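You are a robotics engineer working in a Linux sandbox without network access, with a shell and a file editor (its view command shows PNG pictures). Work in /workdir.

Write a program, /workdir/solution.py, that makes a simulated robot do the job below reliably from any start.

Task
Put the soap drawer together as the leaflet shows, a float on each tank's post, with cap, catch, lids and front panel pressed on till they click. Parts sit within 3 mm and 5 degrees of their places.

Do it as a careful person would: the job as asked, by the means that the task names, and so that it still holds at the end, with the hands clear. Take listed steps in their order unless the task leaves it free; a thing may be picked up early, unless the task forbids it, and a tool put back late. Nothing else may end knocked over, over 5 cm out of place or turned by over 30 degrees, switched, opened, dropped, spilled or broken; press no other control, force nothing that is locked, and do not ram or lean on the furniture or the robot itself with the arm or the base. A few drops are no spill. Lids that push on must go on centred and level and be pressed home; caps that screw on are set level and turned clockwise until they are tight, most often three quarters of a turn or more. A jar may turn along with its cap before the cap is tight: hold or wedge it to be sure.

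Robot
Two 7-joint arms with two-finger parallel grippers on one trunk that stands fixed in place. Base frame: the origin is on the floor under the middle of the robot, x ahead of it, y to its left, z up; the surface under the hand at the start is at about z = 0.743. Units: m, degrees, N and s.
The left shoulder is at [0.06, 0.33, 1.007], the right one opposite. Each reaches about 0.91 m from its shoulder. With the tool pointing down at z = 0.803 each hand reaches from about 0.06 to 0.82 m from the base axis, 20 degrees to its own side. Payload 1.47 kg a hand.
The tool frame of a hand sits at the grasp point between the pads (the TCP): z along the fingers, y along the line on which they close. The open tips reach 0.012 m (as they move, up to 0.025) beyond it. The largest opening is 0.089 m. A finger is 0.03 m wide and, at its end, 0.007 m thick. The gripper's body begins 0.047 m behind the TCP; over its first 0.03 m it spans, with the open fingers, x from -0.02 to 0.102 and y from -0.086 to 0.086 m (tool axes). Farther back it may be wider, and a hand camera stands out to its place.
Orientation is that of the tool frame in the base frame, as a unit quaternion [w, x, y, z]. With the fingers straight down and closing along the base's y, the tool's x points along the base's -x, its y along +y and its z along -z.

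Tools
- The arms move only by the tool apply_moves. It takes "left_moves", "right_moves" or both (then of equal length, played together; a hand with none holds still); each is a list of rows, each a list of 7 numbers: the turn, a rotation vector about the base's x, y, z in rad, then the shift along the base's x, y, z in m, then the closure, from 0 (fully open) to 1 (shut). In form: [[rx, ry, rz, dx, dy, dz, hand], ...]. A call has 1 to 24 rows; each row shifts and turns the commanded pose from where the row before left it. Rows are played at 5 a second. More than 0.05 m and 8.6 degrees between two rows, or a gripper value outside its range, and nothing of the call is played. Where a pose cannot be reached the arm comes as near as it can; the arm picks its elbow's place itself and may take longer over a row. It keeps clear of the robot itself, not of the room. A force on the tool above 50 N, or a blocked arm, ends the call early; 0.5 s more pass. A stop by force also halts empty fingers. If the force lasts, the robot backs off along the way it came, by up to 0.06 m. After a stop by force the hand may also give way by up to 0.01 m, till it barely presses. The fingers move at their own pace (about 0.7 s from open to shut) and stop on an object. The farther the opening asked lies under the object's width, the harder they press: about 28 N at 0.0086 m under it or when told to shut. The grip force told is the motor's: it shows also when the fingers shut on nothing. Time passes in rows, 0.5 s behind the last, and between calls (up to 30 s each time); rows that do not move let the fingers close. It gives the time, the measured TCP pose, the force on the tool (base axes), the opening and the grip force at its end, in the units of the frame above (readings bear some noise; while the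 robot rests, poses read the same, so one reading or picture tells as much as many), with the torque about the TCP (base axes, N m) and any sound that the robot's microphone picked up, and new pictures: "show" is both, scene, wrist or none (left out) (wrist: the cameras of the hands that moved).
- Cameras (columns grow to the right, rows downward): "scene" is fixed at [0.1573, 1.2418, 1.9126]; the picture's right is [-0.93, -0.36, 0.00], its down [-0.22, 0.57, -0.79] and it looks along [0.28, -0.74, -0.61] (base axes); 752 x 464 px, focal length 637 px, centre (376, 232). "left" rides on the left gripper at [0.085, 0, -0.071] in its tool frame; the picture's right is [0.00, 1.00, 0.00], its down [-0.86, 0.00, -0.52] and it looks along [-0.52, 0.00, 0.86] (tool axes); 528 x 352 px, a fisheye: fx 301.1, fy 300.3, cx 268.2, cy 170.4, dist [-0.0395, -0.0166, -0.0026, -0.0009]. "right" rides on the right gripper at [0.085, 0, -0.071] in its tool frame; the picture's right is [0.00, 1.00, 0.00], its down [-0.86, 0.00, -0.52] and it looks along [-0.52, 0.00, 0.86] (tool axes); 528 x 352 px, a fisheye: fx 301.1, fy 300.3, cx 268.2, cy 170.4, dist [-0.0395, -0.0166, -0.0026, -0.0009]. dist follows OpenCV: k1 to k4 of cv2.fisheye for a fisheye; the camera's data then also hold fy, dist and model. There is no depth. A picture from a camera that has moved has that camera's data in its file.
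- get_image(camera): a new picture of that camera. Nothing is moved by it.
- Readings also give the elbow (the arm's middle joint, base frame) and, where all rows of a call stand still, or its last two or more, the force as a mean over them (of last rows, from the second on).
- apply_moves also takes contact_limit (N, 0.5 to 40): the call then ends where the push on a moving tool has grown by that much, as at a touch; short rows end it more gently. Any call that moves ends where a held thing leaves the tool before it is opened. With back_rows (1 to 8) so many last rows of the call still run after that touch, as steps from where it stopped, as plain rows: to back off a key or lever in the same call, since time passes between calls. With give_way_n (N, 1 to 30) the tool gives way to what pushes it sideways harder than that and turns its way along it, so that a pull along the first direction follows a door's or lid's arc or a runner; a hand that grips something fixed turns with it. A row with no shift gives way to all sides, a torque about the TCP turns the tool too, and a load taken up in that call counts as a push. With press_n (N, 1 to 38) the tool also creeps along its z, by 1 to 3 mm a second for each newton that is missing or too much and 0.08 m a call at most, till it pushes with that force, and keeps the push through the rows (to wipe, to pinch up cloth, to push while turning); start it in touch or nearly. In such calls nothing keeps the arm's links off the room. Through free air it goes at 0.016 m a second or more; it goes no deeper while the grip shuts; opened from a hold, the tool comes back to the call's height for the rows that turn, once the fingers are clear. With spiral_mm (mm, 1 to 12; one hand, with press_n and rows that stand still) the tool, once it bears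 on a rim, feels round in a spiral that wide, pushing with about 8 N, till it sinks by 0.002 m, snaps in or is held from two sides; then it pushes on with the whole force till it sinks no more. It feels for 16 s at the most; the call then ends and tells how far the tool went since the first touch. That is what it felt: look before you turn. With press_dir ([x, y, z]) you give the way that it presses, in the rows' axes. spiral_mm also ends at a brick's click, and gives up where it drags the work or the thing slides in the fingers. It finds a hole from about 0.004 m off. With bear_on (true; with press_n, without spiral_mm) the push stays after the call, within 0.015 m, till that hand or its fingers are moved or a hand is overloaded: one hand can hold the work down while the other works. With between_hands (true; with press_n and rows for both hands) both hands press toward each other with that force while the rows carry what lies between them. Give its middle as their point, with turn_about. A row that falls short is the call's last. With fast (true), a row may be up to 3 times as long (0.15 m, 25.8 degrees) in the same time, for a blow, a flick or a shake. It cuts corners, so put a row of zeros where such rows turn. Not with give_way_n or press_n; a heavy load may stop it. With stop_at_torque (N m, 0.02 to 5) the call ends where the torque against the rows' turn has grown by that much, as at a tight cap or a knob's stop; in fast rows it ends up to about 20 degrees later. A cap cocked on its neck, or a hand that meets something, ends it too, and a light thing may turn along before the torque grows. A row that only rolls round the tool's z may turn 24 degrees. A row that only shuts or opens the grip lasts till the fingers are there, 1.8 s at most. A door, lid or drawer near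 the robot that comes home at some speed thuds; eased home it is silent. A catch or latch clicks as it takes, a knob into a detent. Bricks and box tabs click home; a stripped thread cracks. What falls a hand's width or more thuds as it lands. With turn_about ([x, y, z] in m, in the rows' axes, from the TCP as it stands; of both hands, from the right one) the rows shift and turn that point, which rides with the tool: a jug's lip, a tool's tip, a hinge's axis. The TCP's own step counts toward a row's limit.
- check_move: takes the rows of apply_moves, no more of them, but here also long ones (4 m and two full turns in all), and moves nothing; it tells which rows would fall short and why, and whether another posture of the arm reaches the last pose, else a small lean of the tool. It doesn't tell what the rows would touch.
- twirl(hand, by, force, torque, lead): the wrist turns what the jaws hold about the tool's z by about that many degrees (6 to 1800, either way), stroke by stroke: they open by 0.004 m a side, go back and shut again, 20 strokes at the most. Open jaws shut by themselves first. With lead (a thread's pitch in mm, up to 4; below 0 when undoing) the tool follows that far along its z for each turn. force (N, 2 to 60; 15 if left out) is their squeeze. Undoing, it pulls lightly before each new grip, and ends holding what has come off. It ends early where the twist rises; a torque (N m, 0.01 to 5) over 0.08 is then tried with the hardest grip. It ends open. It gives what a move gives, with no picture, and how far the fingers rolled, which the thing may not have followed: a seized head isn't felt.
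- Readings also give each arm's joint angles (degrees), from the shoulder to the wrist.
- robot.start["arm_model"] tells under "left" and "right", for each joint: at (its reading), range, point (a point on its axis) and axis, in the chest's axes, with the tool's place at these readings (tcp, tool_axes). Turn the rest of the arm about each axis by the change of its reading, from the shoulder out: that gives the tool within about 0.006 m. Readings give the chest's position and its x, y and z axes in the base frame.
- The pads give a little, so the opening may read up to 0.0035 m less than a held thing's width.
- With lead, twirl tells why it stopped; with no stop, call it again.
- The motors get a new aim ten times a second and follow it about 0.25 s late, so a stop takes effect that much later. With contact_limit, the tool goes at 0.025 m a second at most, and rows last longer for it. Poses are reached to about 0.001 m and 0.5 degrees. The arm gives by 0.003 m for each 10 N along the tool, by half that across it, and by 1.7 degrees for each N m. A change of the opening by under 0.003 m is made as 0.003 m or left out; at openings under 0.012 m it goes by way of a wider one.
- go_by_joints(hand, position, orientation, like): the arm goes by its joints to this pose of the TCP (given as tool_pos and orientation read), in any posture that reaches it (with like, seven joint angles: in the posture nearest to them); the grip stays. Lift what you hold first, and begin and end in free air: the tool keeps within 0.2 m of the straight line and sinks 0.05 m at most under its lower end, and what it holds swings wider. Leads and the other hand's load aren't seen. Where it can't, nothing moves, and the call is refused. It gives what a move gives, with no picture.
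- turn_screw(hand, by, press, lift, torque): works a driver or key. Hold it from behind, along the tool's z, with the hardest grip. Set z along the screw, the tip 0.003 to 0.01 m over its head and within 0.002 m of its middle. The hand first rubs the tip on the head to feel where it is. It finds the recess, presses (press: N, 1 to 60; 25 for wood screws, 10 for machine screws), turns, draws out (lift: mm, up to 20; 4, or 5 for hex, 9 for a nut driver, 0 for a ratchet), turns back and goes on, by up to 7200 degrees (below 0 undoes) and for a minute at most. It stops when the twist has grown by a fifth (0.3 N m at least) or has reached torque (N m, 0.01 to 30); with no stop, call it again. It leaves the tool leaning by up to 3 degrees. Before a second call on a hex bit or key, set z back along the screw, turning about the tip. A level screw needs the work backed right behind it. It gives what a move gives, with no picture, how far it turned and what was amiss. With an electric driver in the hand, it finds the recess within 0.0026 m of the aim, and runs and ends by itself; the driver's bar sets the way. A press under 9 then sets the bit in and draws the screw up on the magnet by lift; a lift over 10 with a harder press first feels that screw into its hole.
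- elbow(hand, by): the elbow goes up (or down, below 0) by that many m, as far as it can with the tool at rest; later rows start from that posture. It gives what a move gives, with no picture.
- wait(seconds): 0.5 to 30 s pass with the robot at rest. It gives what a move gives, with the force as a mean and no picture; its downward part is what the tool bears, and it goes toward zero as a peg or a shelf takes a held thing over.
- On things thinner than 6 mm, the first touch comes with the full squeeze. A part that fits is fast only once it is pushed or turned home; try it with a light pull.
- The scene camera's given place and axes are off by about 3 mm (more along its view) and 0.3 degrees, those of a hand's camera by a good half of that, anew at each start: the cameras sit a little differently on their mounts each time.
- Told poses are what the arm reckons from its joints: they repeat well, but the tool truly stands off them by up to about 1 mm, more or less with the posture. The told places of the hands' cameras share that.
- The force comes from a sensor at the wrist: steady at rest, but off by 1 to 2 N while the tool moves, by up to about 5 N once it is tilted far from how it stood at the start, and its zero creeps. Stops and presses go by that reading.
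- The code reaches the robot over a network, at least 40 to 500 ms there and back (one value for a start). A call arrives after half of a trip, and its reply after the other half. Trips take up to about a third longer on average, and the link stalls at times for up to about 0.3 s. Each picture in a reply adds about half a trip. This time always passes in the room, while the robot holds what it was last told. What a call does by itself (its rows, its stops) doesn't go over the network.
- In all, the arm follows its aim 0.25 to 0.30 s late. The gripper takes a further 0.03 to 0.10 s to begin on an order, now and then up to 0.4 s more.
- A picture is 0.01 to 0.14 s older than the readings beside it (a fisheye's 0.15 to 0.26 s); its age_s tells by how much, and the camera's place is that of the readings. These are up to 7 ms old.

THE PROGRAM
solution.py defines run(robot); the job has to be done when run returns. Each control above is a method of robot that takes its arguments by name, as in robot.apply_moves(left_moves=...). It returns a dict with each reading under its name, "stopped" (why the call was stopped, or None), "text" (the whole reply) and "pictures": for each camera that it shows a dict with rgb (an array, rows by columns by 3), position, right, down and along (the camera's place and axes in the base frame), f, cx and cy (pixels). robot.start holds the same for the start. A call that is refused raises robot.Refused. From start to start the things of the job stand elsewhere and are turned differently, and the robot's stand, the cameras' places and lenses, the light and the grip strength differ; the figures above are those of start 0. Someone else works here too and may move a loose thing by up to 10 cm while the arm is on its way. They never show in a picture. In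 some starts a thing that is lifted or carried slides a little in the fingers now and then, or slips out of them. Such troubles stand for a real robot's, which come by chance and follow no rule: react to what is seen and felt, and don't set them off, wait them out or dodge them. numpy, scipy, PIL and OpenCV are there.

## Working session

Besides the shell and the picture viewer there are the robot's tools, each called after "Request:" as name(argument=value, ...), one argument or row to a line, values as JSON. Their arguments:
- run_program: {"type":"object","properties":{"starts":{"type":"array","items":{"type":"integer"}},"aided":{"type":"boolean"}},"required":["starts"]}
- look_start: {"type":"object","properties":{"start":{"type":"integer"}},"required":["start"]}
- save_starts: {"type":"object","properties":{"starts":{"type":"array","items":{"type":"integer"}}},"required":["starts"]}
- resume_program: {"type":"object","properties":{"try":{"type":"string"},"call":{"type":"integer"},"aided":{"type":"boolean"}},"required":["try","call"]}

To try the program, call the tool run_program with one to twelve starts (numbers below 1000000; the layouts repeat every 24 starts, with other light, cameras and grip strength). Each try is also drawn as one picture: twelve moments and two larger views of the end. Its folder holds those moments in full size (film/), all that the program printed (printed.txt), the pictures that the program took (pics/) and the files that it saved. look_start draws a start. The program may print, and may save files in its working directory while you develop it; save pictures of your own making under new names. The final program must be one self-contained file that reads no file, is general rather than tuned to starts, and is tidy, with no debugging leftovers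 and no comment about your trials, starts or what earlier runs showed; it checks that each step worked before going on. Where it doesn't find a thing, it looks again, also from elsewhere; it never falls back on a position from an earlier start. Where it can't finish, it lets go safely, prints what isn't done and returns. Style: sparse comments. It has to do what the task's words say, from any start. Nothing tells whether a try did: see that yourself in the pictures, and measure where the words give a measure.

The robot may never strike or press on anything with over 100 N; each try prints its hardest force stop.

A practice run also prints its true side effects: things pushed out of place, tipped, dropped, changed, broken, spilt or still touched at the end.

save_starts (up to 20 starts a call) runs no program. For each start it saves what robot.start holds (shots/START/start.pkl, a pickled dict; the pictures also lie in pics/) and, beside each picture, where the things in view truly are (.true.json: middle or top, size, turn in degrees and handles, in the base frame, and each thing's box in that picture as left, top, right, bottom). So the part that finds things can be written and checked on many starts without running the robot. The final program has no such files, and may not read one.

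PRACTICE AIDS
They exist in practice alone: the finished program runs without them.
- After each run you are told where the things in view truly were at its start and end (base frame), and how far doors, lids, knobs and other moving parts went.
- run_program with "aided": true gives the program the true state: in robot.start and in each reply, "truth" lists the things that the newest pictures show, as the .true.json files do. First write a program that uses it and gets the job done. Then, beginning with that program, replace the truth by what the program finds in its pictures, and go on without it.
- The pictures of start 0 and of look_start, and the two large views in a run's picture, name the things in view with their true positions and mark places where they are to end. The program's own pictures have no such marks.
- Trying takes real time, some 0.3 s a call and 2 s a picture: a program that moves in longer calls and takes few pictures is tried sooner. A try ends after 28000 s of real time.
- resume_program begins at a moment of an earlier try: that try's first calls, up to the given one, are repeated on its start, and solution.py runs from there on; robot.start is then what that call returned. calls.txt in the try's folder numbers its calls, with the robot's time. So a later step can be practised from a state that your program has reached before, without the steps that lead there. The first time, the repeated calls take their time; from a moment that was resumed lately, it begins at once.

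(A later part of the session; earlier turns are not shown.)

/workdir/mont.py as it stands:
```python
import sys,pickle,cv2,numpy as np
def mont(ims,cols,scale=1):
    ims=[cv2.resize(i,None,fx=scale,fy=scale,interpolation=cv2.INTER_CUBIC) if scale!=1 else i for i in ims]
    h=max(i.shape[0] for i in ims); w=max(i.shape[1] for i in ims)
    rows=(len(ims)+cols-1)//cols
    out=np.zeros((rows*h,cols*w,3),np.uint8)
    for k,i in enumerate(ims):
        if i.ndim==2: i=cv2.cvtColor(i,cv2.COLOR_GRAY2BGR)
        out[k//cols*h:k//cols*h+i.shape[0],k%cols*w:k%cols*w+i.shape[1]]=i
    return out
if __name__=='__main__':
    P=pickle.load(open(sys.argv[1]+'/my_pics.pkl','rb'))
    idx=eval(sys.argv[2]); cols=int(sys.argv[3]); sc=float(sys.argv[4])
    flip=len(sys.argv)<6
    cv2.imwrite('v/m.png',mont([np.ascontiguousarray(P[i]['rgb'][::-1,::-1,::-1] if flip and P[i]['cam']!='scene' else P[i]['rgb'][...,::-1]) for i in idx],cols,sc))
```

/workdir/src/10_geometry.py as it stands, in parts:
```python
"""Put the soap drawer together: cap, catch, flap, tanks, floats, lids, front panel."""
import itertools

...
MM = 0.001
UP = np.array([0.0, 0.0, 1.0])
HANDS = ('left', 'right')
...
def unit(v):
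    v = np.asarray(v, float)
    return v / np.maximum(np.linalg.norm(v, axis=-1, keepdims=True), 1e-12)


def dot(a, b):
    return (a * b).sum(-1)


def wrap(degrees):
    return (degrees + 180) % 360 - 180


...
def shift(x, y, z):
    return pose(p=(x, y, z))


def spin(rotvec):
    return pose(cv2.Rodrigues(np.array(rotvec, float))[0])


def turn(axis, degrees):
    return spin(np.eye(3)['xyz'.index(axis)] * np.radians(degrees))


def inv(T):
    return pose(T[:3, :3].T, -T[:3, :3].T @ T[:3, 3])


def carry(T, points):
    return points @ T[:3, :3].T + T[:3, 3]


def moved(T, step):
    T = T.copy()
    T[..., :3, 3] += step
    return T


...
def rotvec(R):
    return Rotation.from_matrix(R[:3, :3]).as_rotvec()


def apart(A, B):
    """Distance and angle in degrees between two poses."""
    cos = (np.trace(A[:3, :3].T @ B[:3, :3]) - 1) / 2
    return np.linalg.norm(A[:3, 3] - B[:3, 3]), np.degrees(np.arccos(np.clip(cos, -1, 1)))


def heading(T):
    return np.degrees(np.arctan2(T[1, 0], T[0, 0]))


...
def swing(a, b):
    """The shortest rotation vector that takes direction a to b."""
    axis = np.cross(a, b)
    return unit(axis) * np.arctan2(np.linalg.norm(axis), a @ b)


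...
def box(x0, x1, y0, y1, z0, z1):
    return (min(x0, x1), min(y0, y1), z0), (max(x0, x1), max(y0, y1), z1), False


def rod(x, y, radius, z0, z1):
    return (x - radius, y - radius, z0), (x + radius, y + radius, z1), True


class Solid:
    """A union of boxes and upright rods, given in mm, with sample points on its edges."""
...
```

```bash
cd /workdir && python3 mont.py runs/004_start14 "[0,2,11,13,17,21,24,26,29,37,39,42]" 3 1 && cat shots/0/pics/000_scene.true.json | head -60
```

```text
{"time_s": 0.0, "things": [{"name": "soap drawer", "centre": [0.609, -0.055, 0.77], "size": [0.186, 0.224, 0.048], "yaw": -58.0, "tilt": 0, "foot_top_z": [0.746, 0.794], "box": [346, 221, 438, 281]}, {"name": "blue detergent tank", "centre": [0.636, 0.146, 0.772], "size": [0.049, 0.163, 0.058], "yaw": 90.0, "tilt": 0, "foot_top_z": [0.743, 0.801], "box": [321, 271, 385, 313]}, {"name": "tank float", "centre": [0.628, 0.309, 0.752], "size": [0.028, 0.028, 0.018], "yaw": 104.0, "tilt": 0, "foot_top_z": [0.743, 0.761], "box": [326, 336, 338, 350]}, {"name": "pink softener tank", "centre": [0.56, -0.249, 0.772], "size": [0.049, 0.163, 0.058], "yaw": -104.0, "tilt": 0, "foot_top_z": [0.743, 0.801], "box": [404, 196, 456, 234]}, {"name": "tank float", "centre": [0.406, -0.329, 0.752], "size": [0.028, 0.028, 0.018], "yaw": 111.0, "tilt": 0, "foot_top_z": [0.743, 0.761], "box": [479, 210, 489, 220]}, {"name": "powder flap", "centre": [0.763, -0.446, 0.777], "size": [0.073, 0.006, 0.06], "yaw": -66.0, "tilt": 3, "foot_top_z": [0.747, 0.807], "box": [386, 157, 389, 177]}, {"name": "blue tank lid", "centre": [0.545, -0.338, 0.754], "size": [0.049, 0.151, 0.022], "yaw": -84.0, "tilt": 0, "foot_top_z": [0.743, 0.765], "box": [448, 201, 466, 213]}, {"name": "pink tank lid", "centre": [0.583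, 0.246, 0.754], "size": [0.049, 0.151, 0.022], "yaw": -101.0, "tilt": 0, "foot_top_z": [0.743, 0.765], "box": [328, 312, 390, 350]}, {"name": "siphon cap", "centre": [0.706, -0.349, 0.761], "size": [0.042, 0.042, 0.052], "yaw": -133.0, "tilt": 75, "foot_top_z": [0.728, 0.794], "box": [386, 182, 402, 196]}, {"name": "release catch", "centre": [0.73, 0.274, 0.753], "size": [0.026, 0.024, 0.02], "yaw": 102.0, "tilt": 0, "foot_top_z": [0.743, 0.763], "box": [294, 315, 306, 329]}, {"name": "drawer front panel", "centre": [0.796, 0.209, 0.778], "size": [0.206, 0.021, 0.07], "yaw": -100.0, "tilt": 0, "foot_top_z": [0.743, 0.813], "box": [257, 258, 314, 327]}, {"name": "slotted rest", "centre": [0.761, -0.446, 0.751], "size": [0.1, 0.05, 0.016], "yaw": -66.0, "tilt": 0, "foot_top_z": [0.743, 0.759], "box": [379, 163, 396, 183]}]}
```

View /workdir/v/m.png

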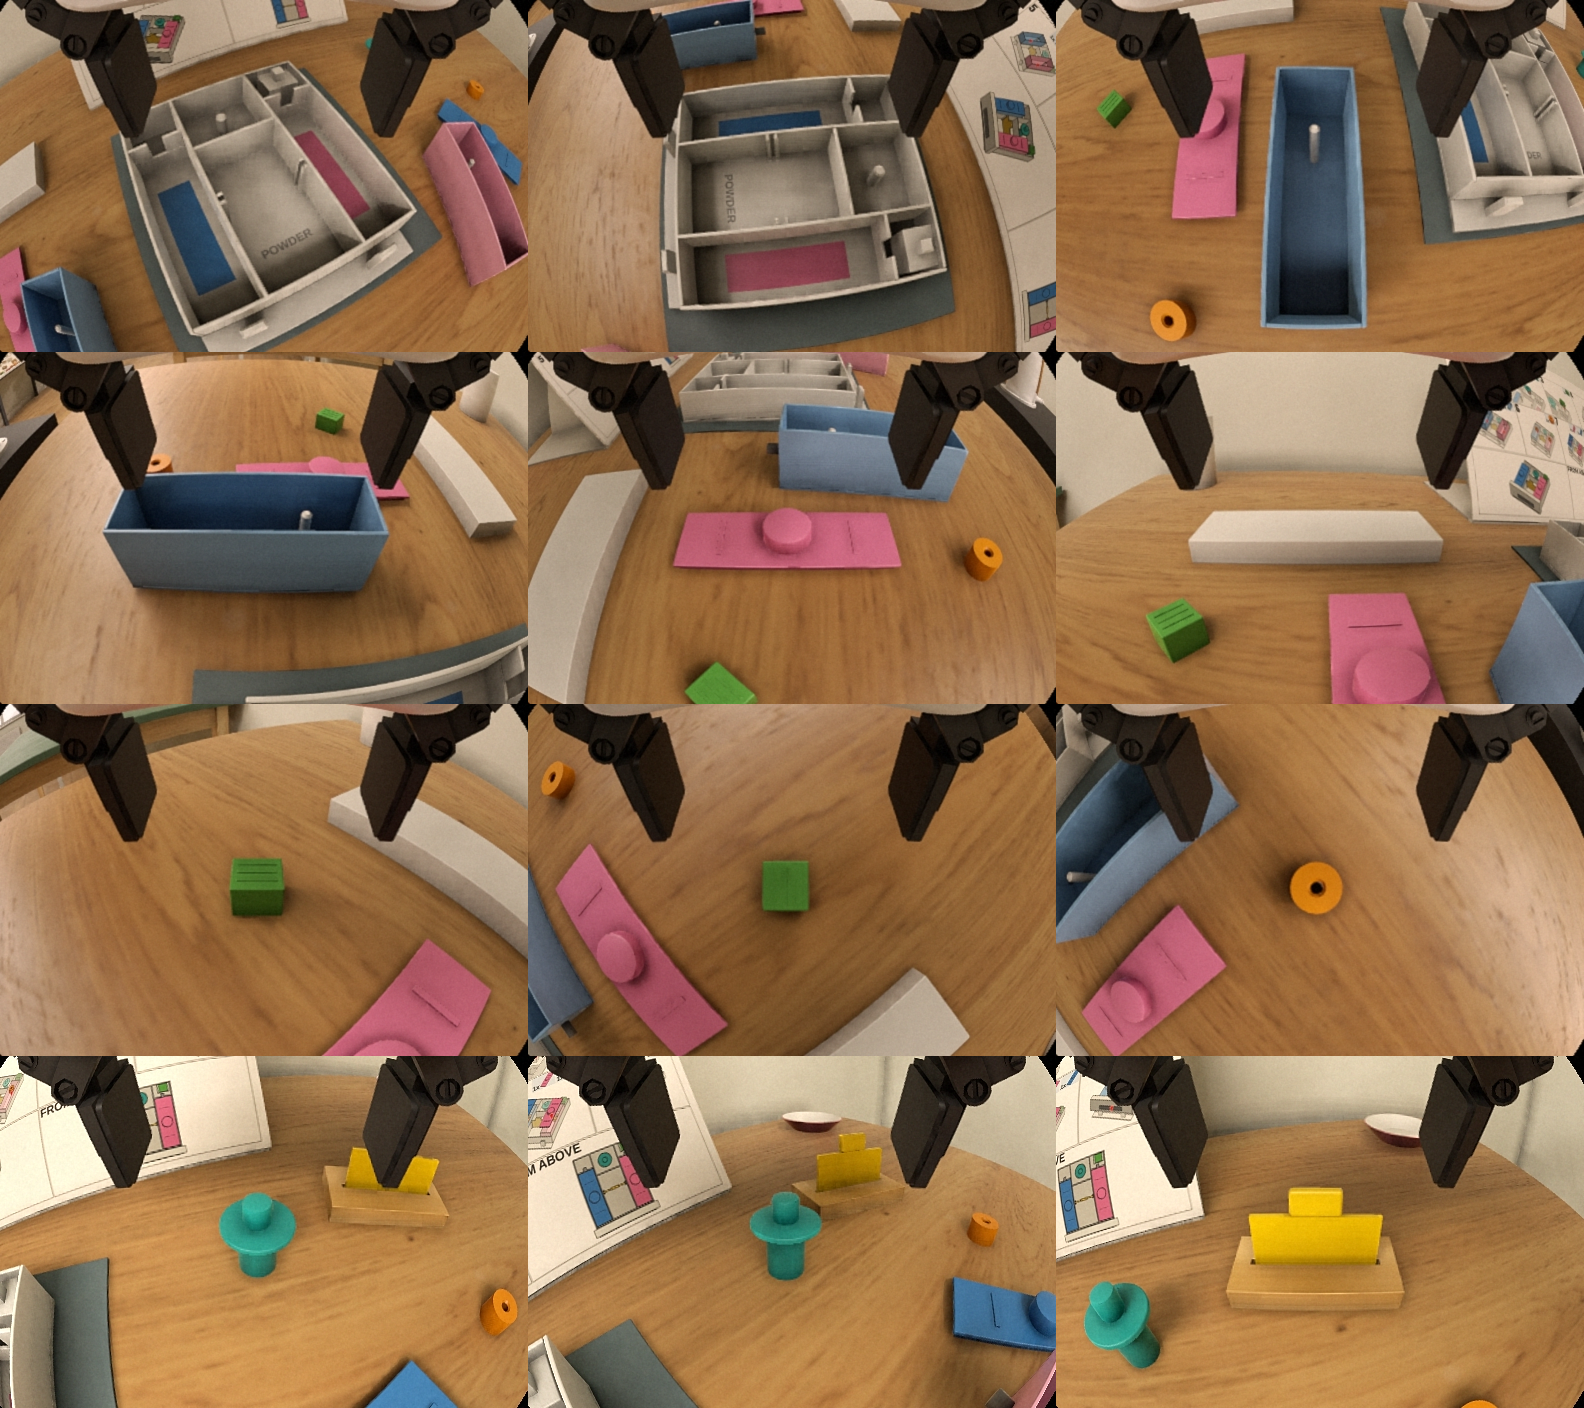

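```bash
cd /workdir && cat > layouts.py <<'EOF'
import json,glob,pickle,numpy as np
def things(n):
    out={}
    for f in sorted(glob.glob(f'/workdir/shots/{n}/pics/*.true.json')):
        for t in json.load(open(f))['things']:
            k=t['name']
            if k=='tank float': k+=' %.2f'%t['centre'][1]
            out[k]=t
    return out
if __name__=='__main__':
    import cv2
    from mont import mont
    col={'soap':(200,200,200),'blue':(220,120,40),'pink':(170,120,240),'tank':(0,130,255),'powd':(0,220,255),'siph':(160,160,0),'rele':(0,180,0),'draw':(255,255,255),'slot':(100,160,200)}
    ims=[]
    for n in range(24):
        im=np.full((260,480,3),60,np.uint8); f=lambda x,y:(int(260-y*380),int(255-(x-0.3)*380))
        th=things(n)
        for s in (1,-1): cv2.circle(im,f(0.06,s*0.33),int(0.71*380),(90,90,90),1)
        for k,t in th.items():
            a=np.radians(t['yaw']); c=np.array(t['centre'][:2]); u=np.array([np.cos(a),np.sin(a)]); v=np.array([-u[1],u[0]]); s=np.array(t['size'])/2
            if t['tilt']>80: s=s[[0,2]]
            P=[f(*(c+i*u*s[0]+j*v*s[1])) for i,j in ((1,1),(1,-1),(-1,-1),(-1,1))]
            cv2.polylines(im,[np.array(P)],True,col.get(k[:4],(0,0,255)),2 if t['tilt']>20 else 1); cv2.line(im,f(*c),f(*(c-v*(s[1]+0.01))),col.get(k[:4],(0,0,255)))
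        cv2.putText(im,f'{n} ({len(th)})',(5,20),0,0.6,(255,255,255)); im[-1]=0; im[:,-1]=0
        ims.append(im)
    cv2.imwrite('v/lay.png',mont(ims,4))
EOF
python3 layouts.py
```

```text
(no output)
```

View /workdir/v/lay.png

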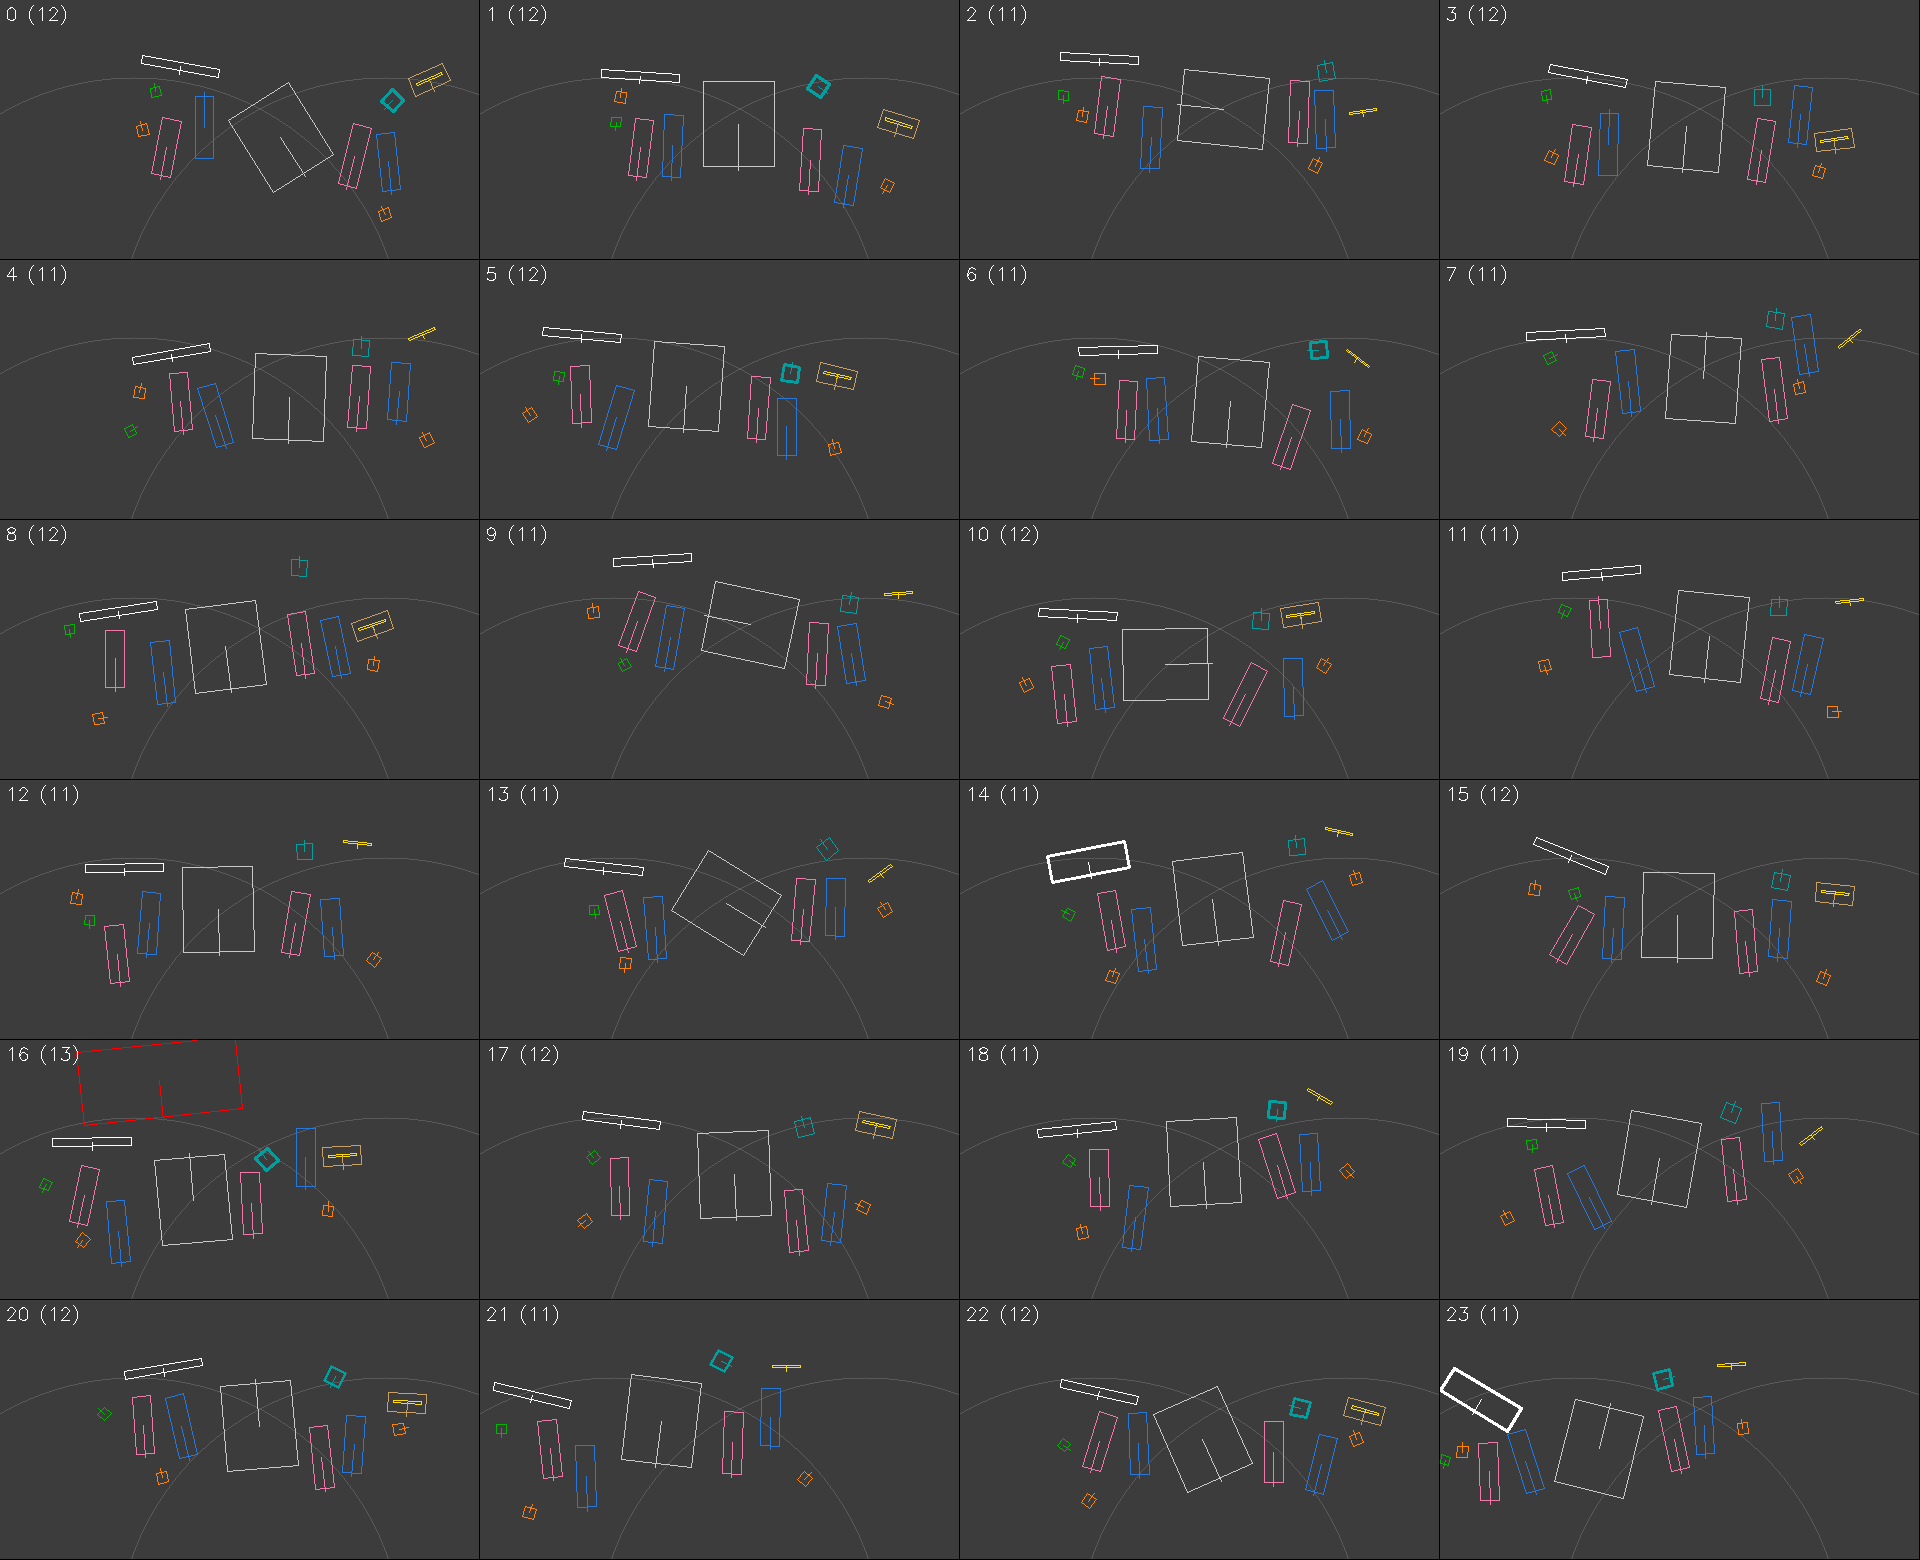

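```bash
cd /workdir && python3 mont.py runs/005_start17 "[6,10,16,21,23,24,26,30,32,18,19,20]" 3 1 x && python3 -c "
import pickle
s=pickle.load(open('shots/0/start.pkl','rb'))
print(s.keys()); print({k:v for k,v in s['pictures']['left'].items() if k!='rgb'})
import pprint; pprint.pprint(s['arm_model']['left'],width=200)"
```

```text
dict_keys(['stopped', 'text', 't', 'left_tool_pos', 'left_orientation', 'left_force', 'left_wrist_torque', 'left_finger_gap', 'left_finger_force', 'left_joint angles', 'left_elbow', 'right_tool_pos', 'right_orientation', 'right_force', 'right_wrist_torque', 'right_finger_gap', 'right_finger_force', 'right_joint angles', 'right_elbow', 'chest position', 'chest axes', 'pictures', 'arm_model'])
{'position': array([0.3616, 0.1281, 1.0978]), 'right': array([6.0e-04, 1.0e+00, 1.4e-03]), 'down': array([ 0.8552, -0.0012,  0.5183]), 'along': array([ 0.5183,  0.0009, -0.8552]), 'f': 301.1, 'cx': 268.2, 'cy': 170.4, 'fy': 300.3, 'dist': array([-0.0395, -0.0166, -0.0026, -0.0009]), 'model': 'fisheye', 'age_s': 0.22}
{'at': [46.85, -8.87, -17.89, 116.18, -2.9, 72.32, -149.92],
 'axis': [[0.0, 0.0, -1.0], [0.7296, 0.6839, 0.0], [0.1055, -0.1126, -0.988], [0.4867, 0.8723, -0.0474], [-0.8248, 0.4767, 0.3042], [0.5006, 0.8657, 0.0008], [0.0, -0.0009, 1.0]],
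 'point': [[0.06, 0.33, 0.0], [0.06, 0.33, 0.0], [0.0291, 0.363, 0.2895], [0.0746, 0.338, 0.2972], [0.3794, 0.1663, 0.2668], [0.3794, 0.1663, 0.2668], [0.4452, 0.1283, 0.1697]],
 'range': [[-175.0, 175.0], [-116.0, 118.0], [-175.0, 175.0], [-3.0, 181.0], [-175.0, 175.0], [-95.0, 178.0], [-175.0, 175.0]],
 'slides': [False, False, False, False, False, False, False],
 'tcp': [0.4452, 0.1284, 0.0199],
 'tool_axes': [[-1.0, -0.0007, 0.0], [-0.0007, 1.0, 0.0009], [0.0, 0.0009, -1.0]]}
```

View /workdir/v/m.png

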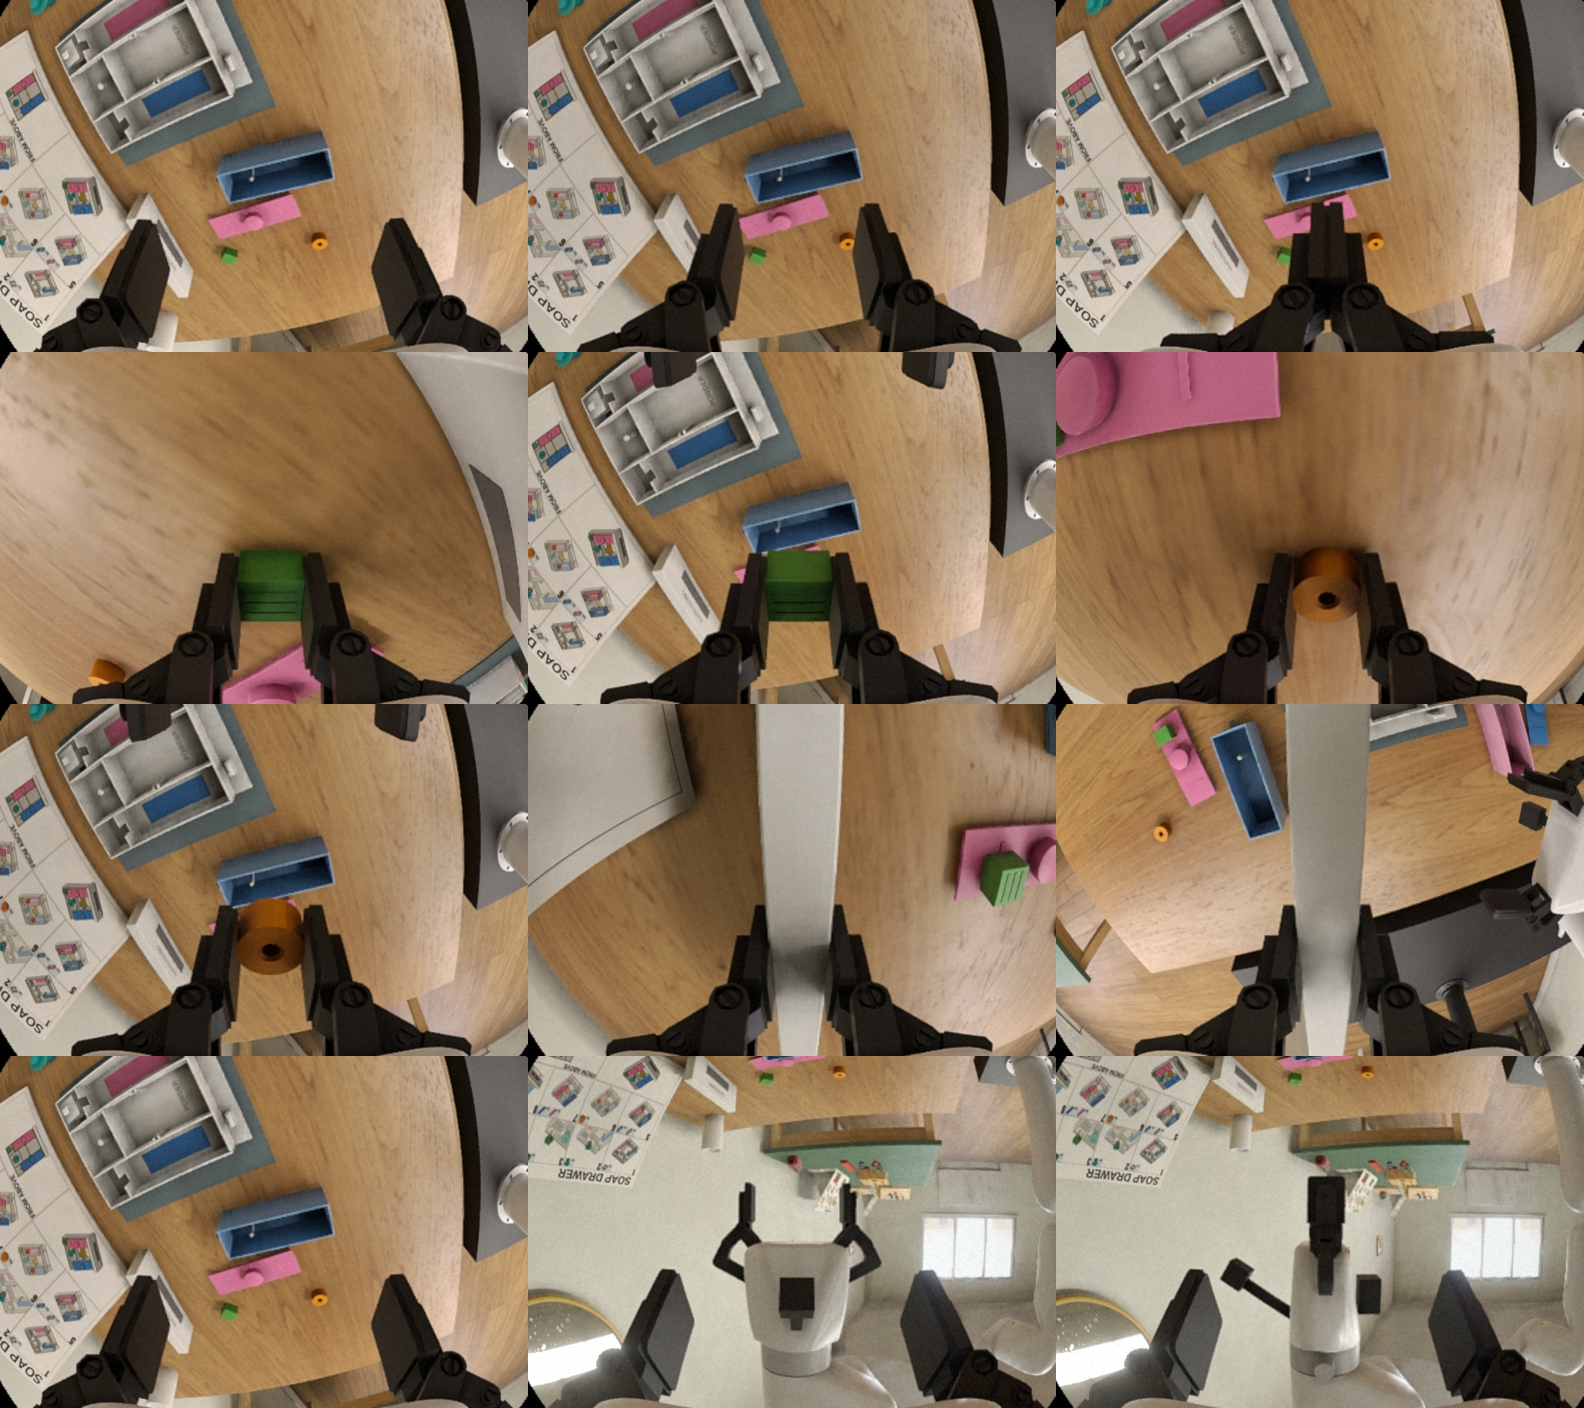

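```bash
cd /workdir && mkdir -p old && mv src/x_base.py src/x_kin.py fit_*.py fit17.py rect.py old/ && cat > src/30_arm.py <<'EOF'


# ---------------------------------------------------------------- hands and arms

DOWN = pose(np.diag([-1.0, 1.0, -1.0]))
EYE = pose(np.array([[0, 1, 0], [-0.8556, 0, -0.5177], [-0.5177, 0, 0.8556]]).T, (0.085, 0, -0.071))
SHOULDER = {'left': np.array([0.06, 0.33, 1.007]), 'right': np.array([0.06, -0.33, 1.007])}
SIDE = {'left': 1, 'right': -1}
OTHER = {'left': 'right', 'right': 'left'}
WIDEST = 0.089


def tip(gap):
    """How far the finger tips reach beyond the TCP."""
    return np.sqrt(0.055 ** 2 - (0.035465 - (WIDEST - gap) / 2) ** 2) - 0.03004


def hand_pieces(gap, play=0.0):
    """The hand in its tool frame; the fingers take up the room to open by play on each side."""
    g, t, p = gap / 2 / MM, tip(gap) / MM, play / MM
    fingers = [box(-x, x, s * (g + y0), s * (g + y1 + p), z0, z1)
               for x, y0, y1, z0, z1 in ((15.3, 0, 6.5, t - 38, t), (12, 1, 12.5, t - 42, t - 9),
                                         (13, 1, 26, -50, t - 42), (7, 20, 48, -85, t - 54)) for s in (-1, 1)]
    return fingers + [box(-27, 27, -50, 50, -62, -47), box(-38, 38, -53, 53, -135, -62),
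                      box(-55, -33, -18, 18, -120, -80), box(68, 106, -15, 15, -98, -61),
                      box(38, 75, -8, 8, -135, -88), rod(0, 0, 48, -290, -135)]


@functools.cache
def hand_solid(gap, play=0.0):
    return Solid(hand_pieces(gap, play), 15.0)


@functools.cache
def hand_points(gap, play=0.0):
    return np.r_[Solid(hand_pieces(gap, play)[:4], 4.0).points, hand_solid(gap, play).points]


def posture(hand, T):
    """Joint angles with the elbow up, and the distance from shoulder to wrist, for tool poses T."""
    x, z = T[..., :3, 0], T[..., :3, 2]
    flange = T[..., :3, 3] - 0.2468 * z - SHOULDER[hand]
    upper, lower = np.hypot(0.293, 0.0525), np.hypot(0.3425, 0.0775)
    upper_crook, lower_crook = np.arctan2(0.0525, 0.293), np.arctan2(0.0775, 0.3425)
    offset = unit(flange * [1, 1, 0])
    offset = unit(offset - z * dot(offset, z)[..., None])
    for _ in range(8):
        wrist = flange - 0.076 * offset
        stretch = np.linalg.norm(wrist, axis=-1)
        out = unit(wrist * [1, 1, 0])
        side = np.cross(UP, out)
        bend = np.arccos(np.clip((stretch ** 2 - upper ** 2 - lower ** 2) / (2 * upper * lower), -1, 1))
        rise = np.arcsin(wrist[..., 2] / stretch) + np.arctan2(lower * np.sin(bend), upper + lower * np.cos(bend))
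        slope = (rise - bend - lower_crook)[..., None]
        forearm = out * np.cos(slope) + UP * np.sin(slope)
        hinge = unit(np.cross(forearm, z) + 1e-6 * side)
        hinge = hinge * np.sign(dot(hinge, side))[..., None]
        offset = unit(offset + np.cross(z, hinge))

    def angle(a, b, axis):
        return np.arctan2(dot(np.cross(a, b), axis), dot(a, b))

    m = -SIDE[hand]
    joints = [m * np.arctan2(out[..., 1], out[..., 0]), np.pi / 2 - rise - upper_crook, 0 * bend,
              bend + upper_crook + lower_crook, m * angle(side, hinge, forearm), angle(forearm, z, hinge),
              m * angle(offset, x, z)]
    return np.degrees(np.stack(joints, -1)), stretch


def strain(hand, T):
    """How awkward tool poses are for the arm; infinite out of reach."""
    q, stretch = posture(hand, T)
    cost = 0.0
    for value, easy, limit in ((stretch, 0.605, 0.628), (stretch, 0.36, 0.23), (np.abs(q[..., 6]), 125, 166),
                               (q[..., 5], 32, 14), (q[..., 5], 120, 150), (np.abs(q[..., 4]), 55, 85)):
        part = np.maximum((value - easy) / (limit - easy), 0)
        cost = cost + np.where(part > 1, np.inf, part ** 2)
    return cost


def tilt_and_yaw(T):
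    tilt = swing(-UP, T[:3, 2])
    return tilt, heading(spin(-tilt) @ T @ DOWN)


def tool_pose(place, yaw, tilt=(0, 0, 0)):
    return shift(*place) @ spin(tilt) @ turn('z', yaw) @ DOWN


class Link:
    """The robot and its latest readings."""

    def __init__(self, robot):
        self.robot, self.reading = robot, robot.start

    def call(self, name, **arguments):
        self.reading = getattr(self.robot, name)(**arguments)
        return self.reading


class Arm:
    def __init__(self, link, hand):
        self.link, self.hand = link, hand
        self.opening = WIDEST

    def read(self, what):
        return np.array(self.link.reading[f'{self.hand}_{what}'], float)

    @property
    def pose(self):
        return pose(Rotation.from_quat(np.roll(self.read('orientation'), -1)).as_matrix(), self.read('tool_pos'))

    @property
    def gap(self):
        return float(self.read('finger_gap'))

    def play(self, rows, **options):
        closure = float(np.clip(1 - self.opening / WIDEST, 0, 1))
        for first in range(0, len(rows), 24):
            moves = [[*map(float, row), closure] for row in rows[first:first + 24]]
            reply = self.link.call('apply_moves', **{f'{self.hand}_moves': moves}, **options)
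            if reply['stopped']:
                break
        return reply

    def rest(self, rows=1, **options):
        return self.play(np.zeros((rows, 6)), **options)

    def follow(self, poses, step=0.045, **options):
        rows, last = [], self.pose
        for T in poses:
            row = np.r_[rotvec(T @ inv(last)), T[:3, 3] - last[:3, 3]]
            n = int(max(np.linalg.norm(row[3:]) / step, np.linalg.norm(row[:3]) / 0.148)) + 1
            rows += [row / n] * n
            last = T
        return self.play(rows, **options)

    def step(self, by, **options):
        return self.follow([moved(self.pose, by)], **options)

    def trim(self, goal, tries=3):
        for _ in range(tries):
            distance, angle = apart(self.pose, goal)
            if distance < 0.35 * MM and angle < 0.25:
                break
            self.follow([goal])

    def open(self, opening):
        self.opening = min(opening, WIDEST)
        return self.rest()

    def blend(self, goal):
        """Poses from here to the goal, rolling the way round that the wrist allows."""
        start = self.pose
        (tilt0, yaw0), (tilt1, yaw1) = tilt_and_yaw(start), tilt_and_yaw(goal)
        way, now = goal[:3, 3] - start[:3, 3], self.read('joint angles')[6]
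        options = []
        for roll in wrap(yaw1 - yaw0) + np.array([0, -360, 360]):
            n = int(max(np.linalg.norm(way) / 0.036, (abs(roll) + np.degrees(np.linalg.norm(tilt1 - tilt0))) / 8)) + 1
            poses = np.array([tool_pose(start[:3, 3] + f * way, yaw0 + f * roll, tilt0 + f * (tilt1 - tilt0))
                              for f in np.linspace(0, 1, n + 1)])
            wrist = np.unwrap(np.r_[now, posture(self.hand, poses)[0][:, 6]], period=360)
            options.append((abs(wrist[-1]), poses))
        return min(options, key=lambda option: option[0])[1]

    def by_joints(self, goal):
        self.link.call('go_by_joints', hand=self.hand, position=goal[:3, 3].tolist(),
                       orientation=np.roll(Rotation.from_matrix(goal[:3, :3]).as_quat(), 1).tolist(),
                       like=posture(self.hand, goal)[0].tolist())
EOF
sed -i 's/^import itertools/import functools\nimport itertools/' src/10_geometry.py
cat > exp_survey.py <<'EOF'

import pickle
TILTS = [np.zeros(3)] + [np.radians(t) * np.array([np.cos(a), np.sin(a), 0]) for t in (12, 24, 36, 48) for a in np.arange(12) * np.pi / 6]
POINTINGS = np.array([tool_pose((0, 0, 0), yaw, tilt) for tilt in TILTS for yaw in range(0, 360, 15)])
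def run(robot):
    link = Link(robot); arms = {h: Arm(link, h) for h in HANDS}; pics = []; truth = {}
    def snap(h, tag):
        r = arms[h].rest(2, show='wrist'); p = r['pictures'][h]
        p.update(cam=h, tag=tag, tool=arms[h].pose, gap=arms[h].gap, truth=r.get('truth'), joints=arms[h].read('joint angles')); pics.append(p)
        for t in r.get('truth') or []: truth[t['name']] = t
    def go(h, T):
        r = arms[h].follow(arms[h].blend(T)[1:]); e = apart(arms[h].pose, T)
        if r['stopped'] or e[0] > 0.003 or e[1] > 1.5: print('BAD', h, r['stopped'], e, arms[h].read('joint angles'), posture(h, T)[0].round())
    def high(y): return tool_pose((0.56, y, 1.06), 180, (0, -np.radians(35), 0))
    park = {h: high(SIDE[h] * 0.52) for h in HANDS}
    for h in HANDS:
        try: arms[h].by_joints(park[h])
        except robot.Refused as e: print('REFUSED', e)
        snap(h, 'survey')
    for h in HANDS:
        go(h, high(SIDE[h] * 0.26)); snap(h, 'survey')
        if h == 'left': go(h, high(0.0)); snap(h, 'survey')
        c = np.array(truth['soap drawer']['centre']); out = c - SHOULDER[h]; base = np.degrees(np.arctan2(out[1], out[0])) + 180
        for dy in (-135, 0, 135):
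            Ts = POINTINGS.copy(); Ts[:, :3, 3] = c - Ts[:, :3, :3] @ carry(EYE, np.array([0, -0.03, 0.25]))
            wish = tool_pose((0, 0, 0), base + dy)
            ang = np.degrees(np.arccos(np.clip((np.einsum('nij,ij->n', Ts[:, :3, :3], wish[:3, :3]) - 1) / 2, -1, 1)))
            cam = (Ts @ EYE)[:, :3, 3]
            cost = strain(h, Ts) + (ang / 25) ** 2 + 100 * (Ts[:, 2, 3] < 0.86) + 100 * (cam[:, 0] > c[0] + 0.15)
            go(h, Ts[cost.argmin()]); snap(h, 'calib')
        go(h, park[h])
    print('t', link.reading['t'], [arms[h].read('joint angles') for h in HANDS])
    pickle.dump(pics, open('my_pics.pkl', 'wb'))
EOF
cat src/10_geometry.py src/30_arm.py exp_survey.py > solution.py && python3 -c "
from solution import *
for y in (0.52,0.26,0):
  for x,z,t in ((0.56,1.06,35),(0.6,1.05,35),(0.62,1.05,30)):
    T=tool_pose((x, y, z), 180, (0, -np.radians(t), 0)); print(posture('left',T), (T@EYE)[:3,2:].T.round(2).tolist(), strain('left',T))
print(len(hand_points(0.02,0.003)))
"
```

```text
(array([-24.2769808 , -10.44139911,   0.        , 125.61080746,
        24.43582826,  34.75535764, -40.7467205 ]), np.float64(0.4073689028513588)) [[0.07, 0.0, -1.0], [0.59, 0.52, 1.17]] 0.0
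(array([-22.16190758,  -3.04783584,   0.        , 119.67766368,
        23.64612973,  32.64635501, -38.68681208]), np.float64(0.4327545527544913)) [[0.07, 0.0, -1.0], [0.63, 0.52, 1.16]] 0.0
(array([-21.47711433,   2.31280065,   0.        , 111.29648006,
        16.77769491,  39.35988114, -31.93485372]), np.float64(0.46668930752923216)) [[-0.02, 0.0, -1.0], [0.66, 0.52, 1.15]] 0.0
(array([  9.13585161, -17.65760943,   0.        , 133.85943545,
       -10.63608783,  29.56532885,  16.78126443]), np.float64(0.37035921243581726)) [[0.07, 0.0, -1.0], [0.59, 0.26, 1.17]] 0.01829513466941234
(array([  8.24925425,  -9.40940307,   0.        , 127.75092951,
       -10.33034143,  27.31794703,  15.97144374]), np.float64(0.3979518329535581)) [[0.07, 0.0, -1.0], [0.63, 0.26, 1.16]] 0.06765932097284597
(array([  8.12224489,  -3.71956783,   0.        , 118.98685079,
        -7.04178956,  35.18625753,  12.80977274]), np.float64(0.4356388942354067)) [[-0.02, 0.0, -1.0], [0.66, 0.26, 1.15]] 0.0
(array([ 39.27710504,   4.11223636,   0.        , 107.92723878,
       -31.49419973,  44.03301337,  57.58533333]), np.float64(0.47965635491835534)) [[0.07, 0.0, -1.0], [0.59, -0.0, 1.17]] 0.0
(array([ 36.48920238,  10.40231825,   0.        , 101.98465848,
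       -30.38220779,  42.40764728,  54.61315213]), np.float64(0.5015325372165818)) [[0.07, 0.0, -1.0], [0.63, -0.0, 1.16]] 0.0
(array([ 35.03658708,  15.54268619,   0.        ,  93.33348442,
       -22.67657567,  48.12131714,  46.84718245]), np.float64(0.5309992922912936)) [[-0.02, 0.0, -1.0], [0.66, -0.0, 1.15]] 0.0
569
```

```bash
cd /workdir && python3 - <<'EOF'
s=open('exp_survey.py').read()
s=s.replace("tool_pose((0.56, y, 1.06), 180, (0, -np.radians(35), 0))","tool_pose((0.60, y, 1.05), 180, (0, -np.radians(31), 0))")
s=s.replace("high(SIDE[h] * 0.52)","high(SIDE[h] * 0.56)")
s=s.replace("""go(h, high(SIDE[h] * 0.26)); snap(h, 'survey')
        if h == 'left': go(h, high(0.0)); snap(h, 'survey')""","""for y in (0.32, 0.08): arms[h].by_joints(high(SIDE[h] * y)); snap(h, 'survey')""")
open('exp_survey.py','w').write(s)
EOF
cat src/10_geometry.py src/30_arm.py exp_survey.py > solution.py
```

```text
(no output)
```

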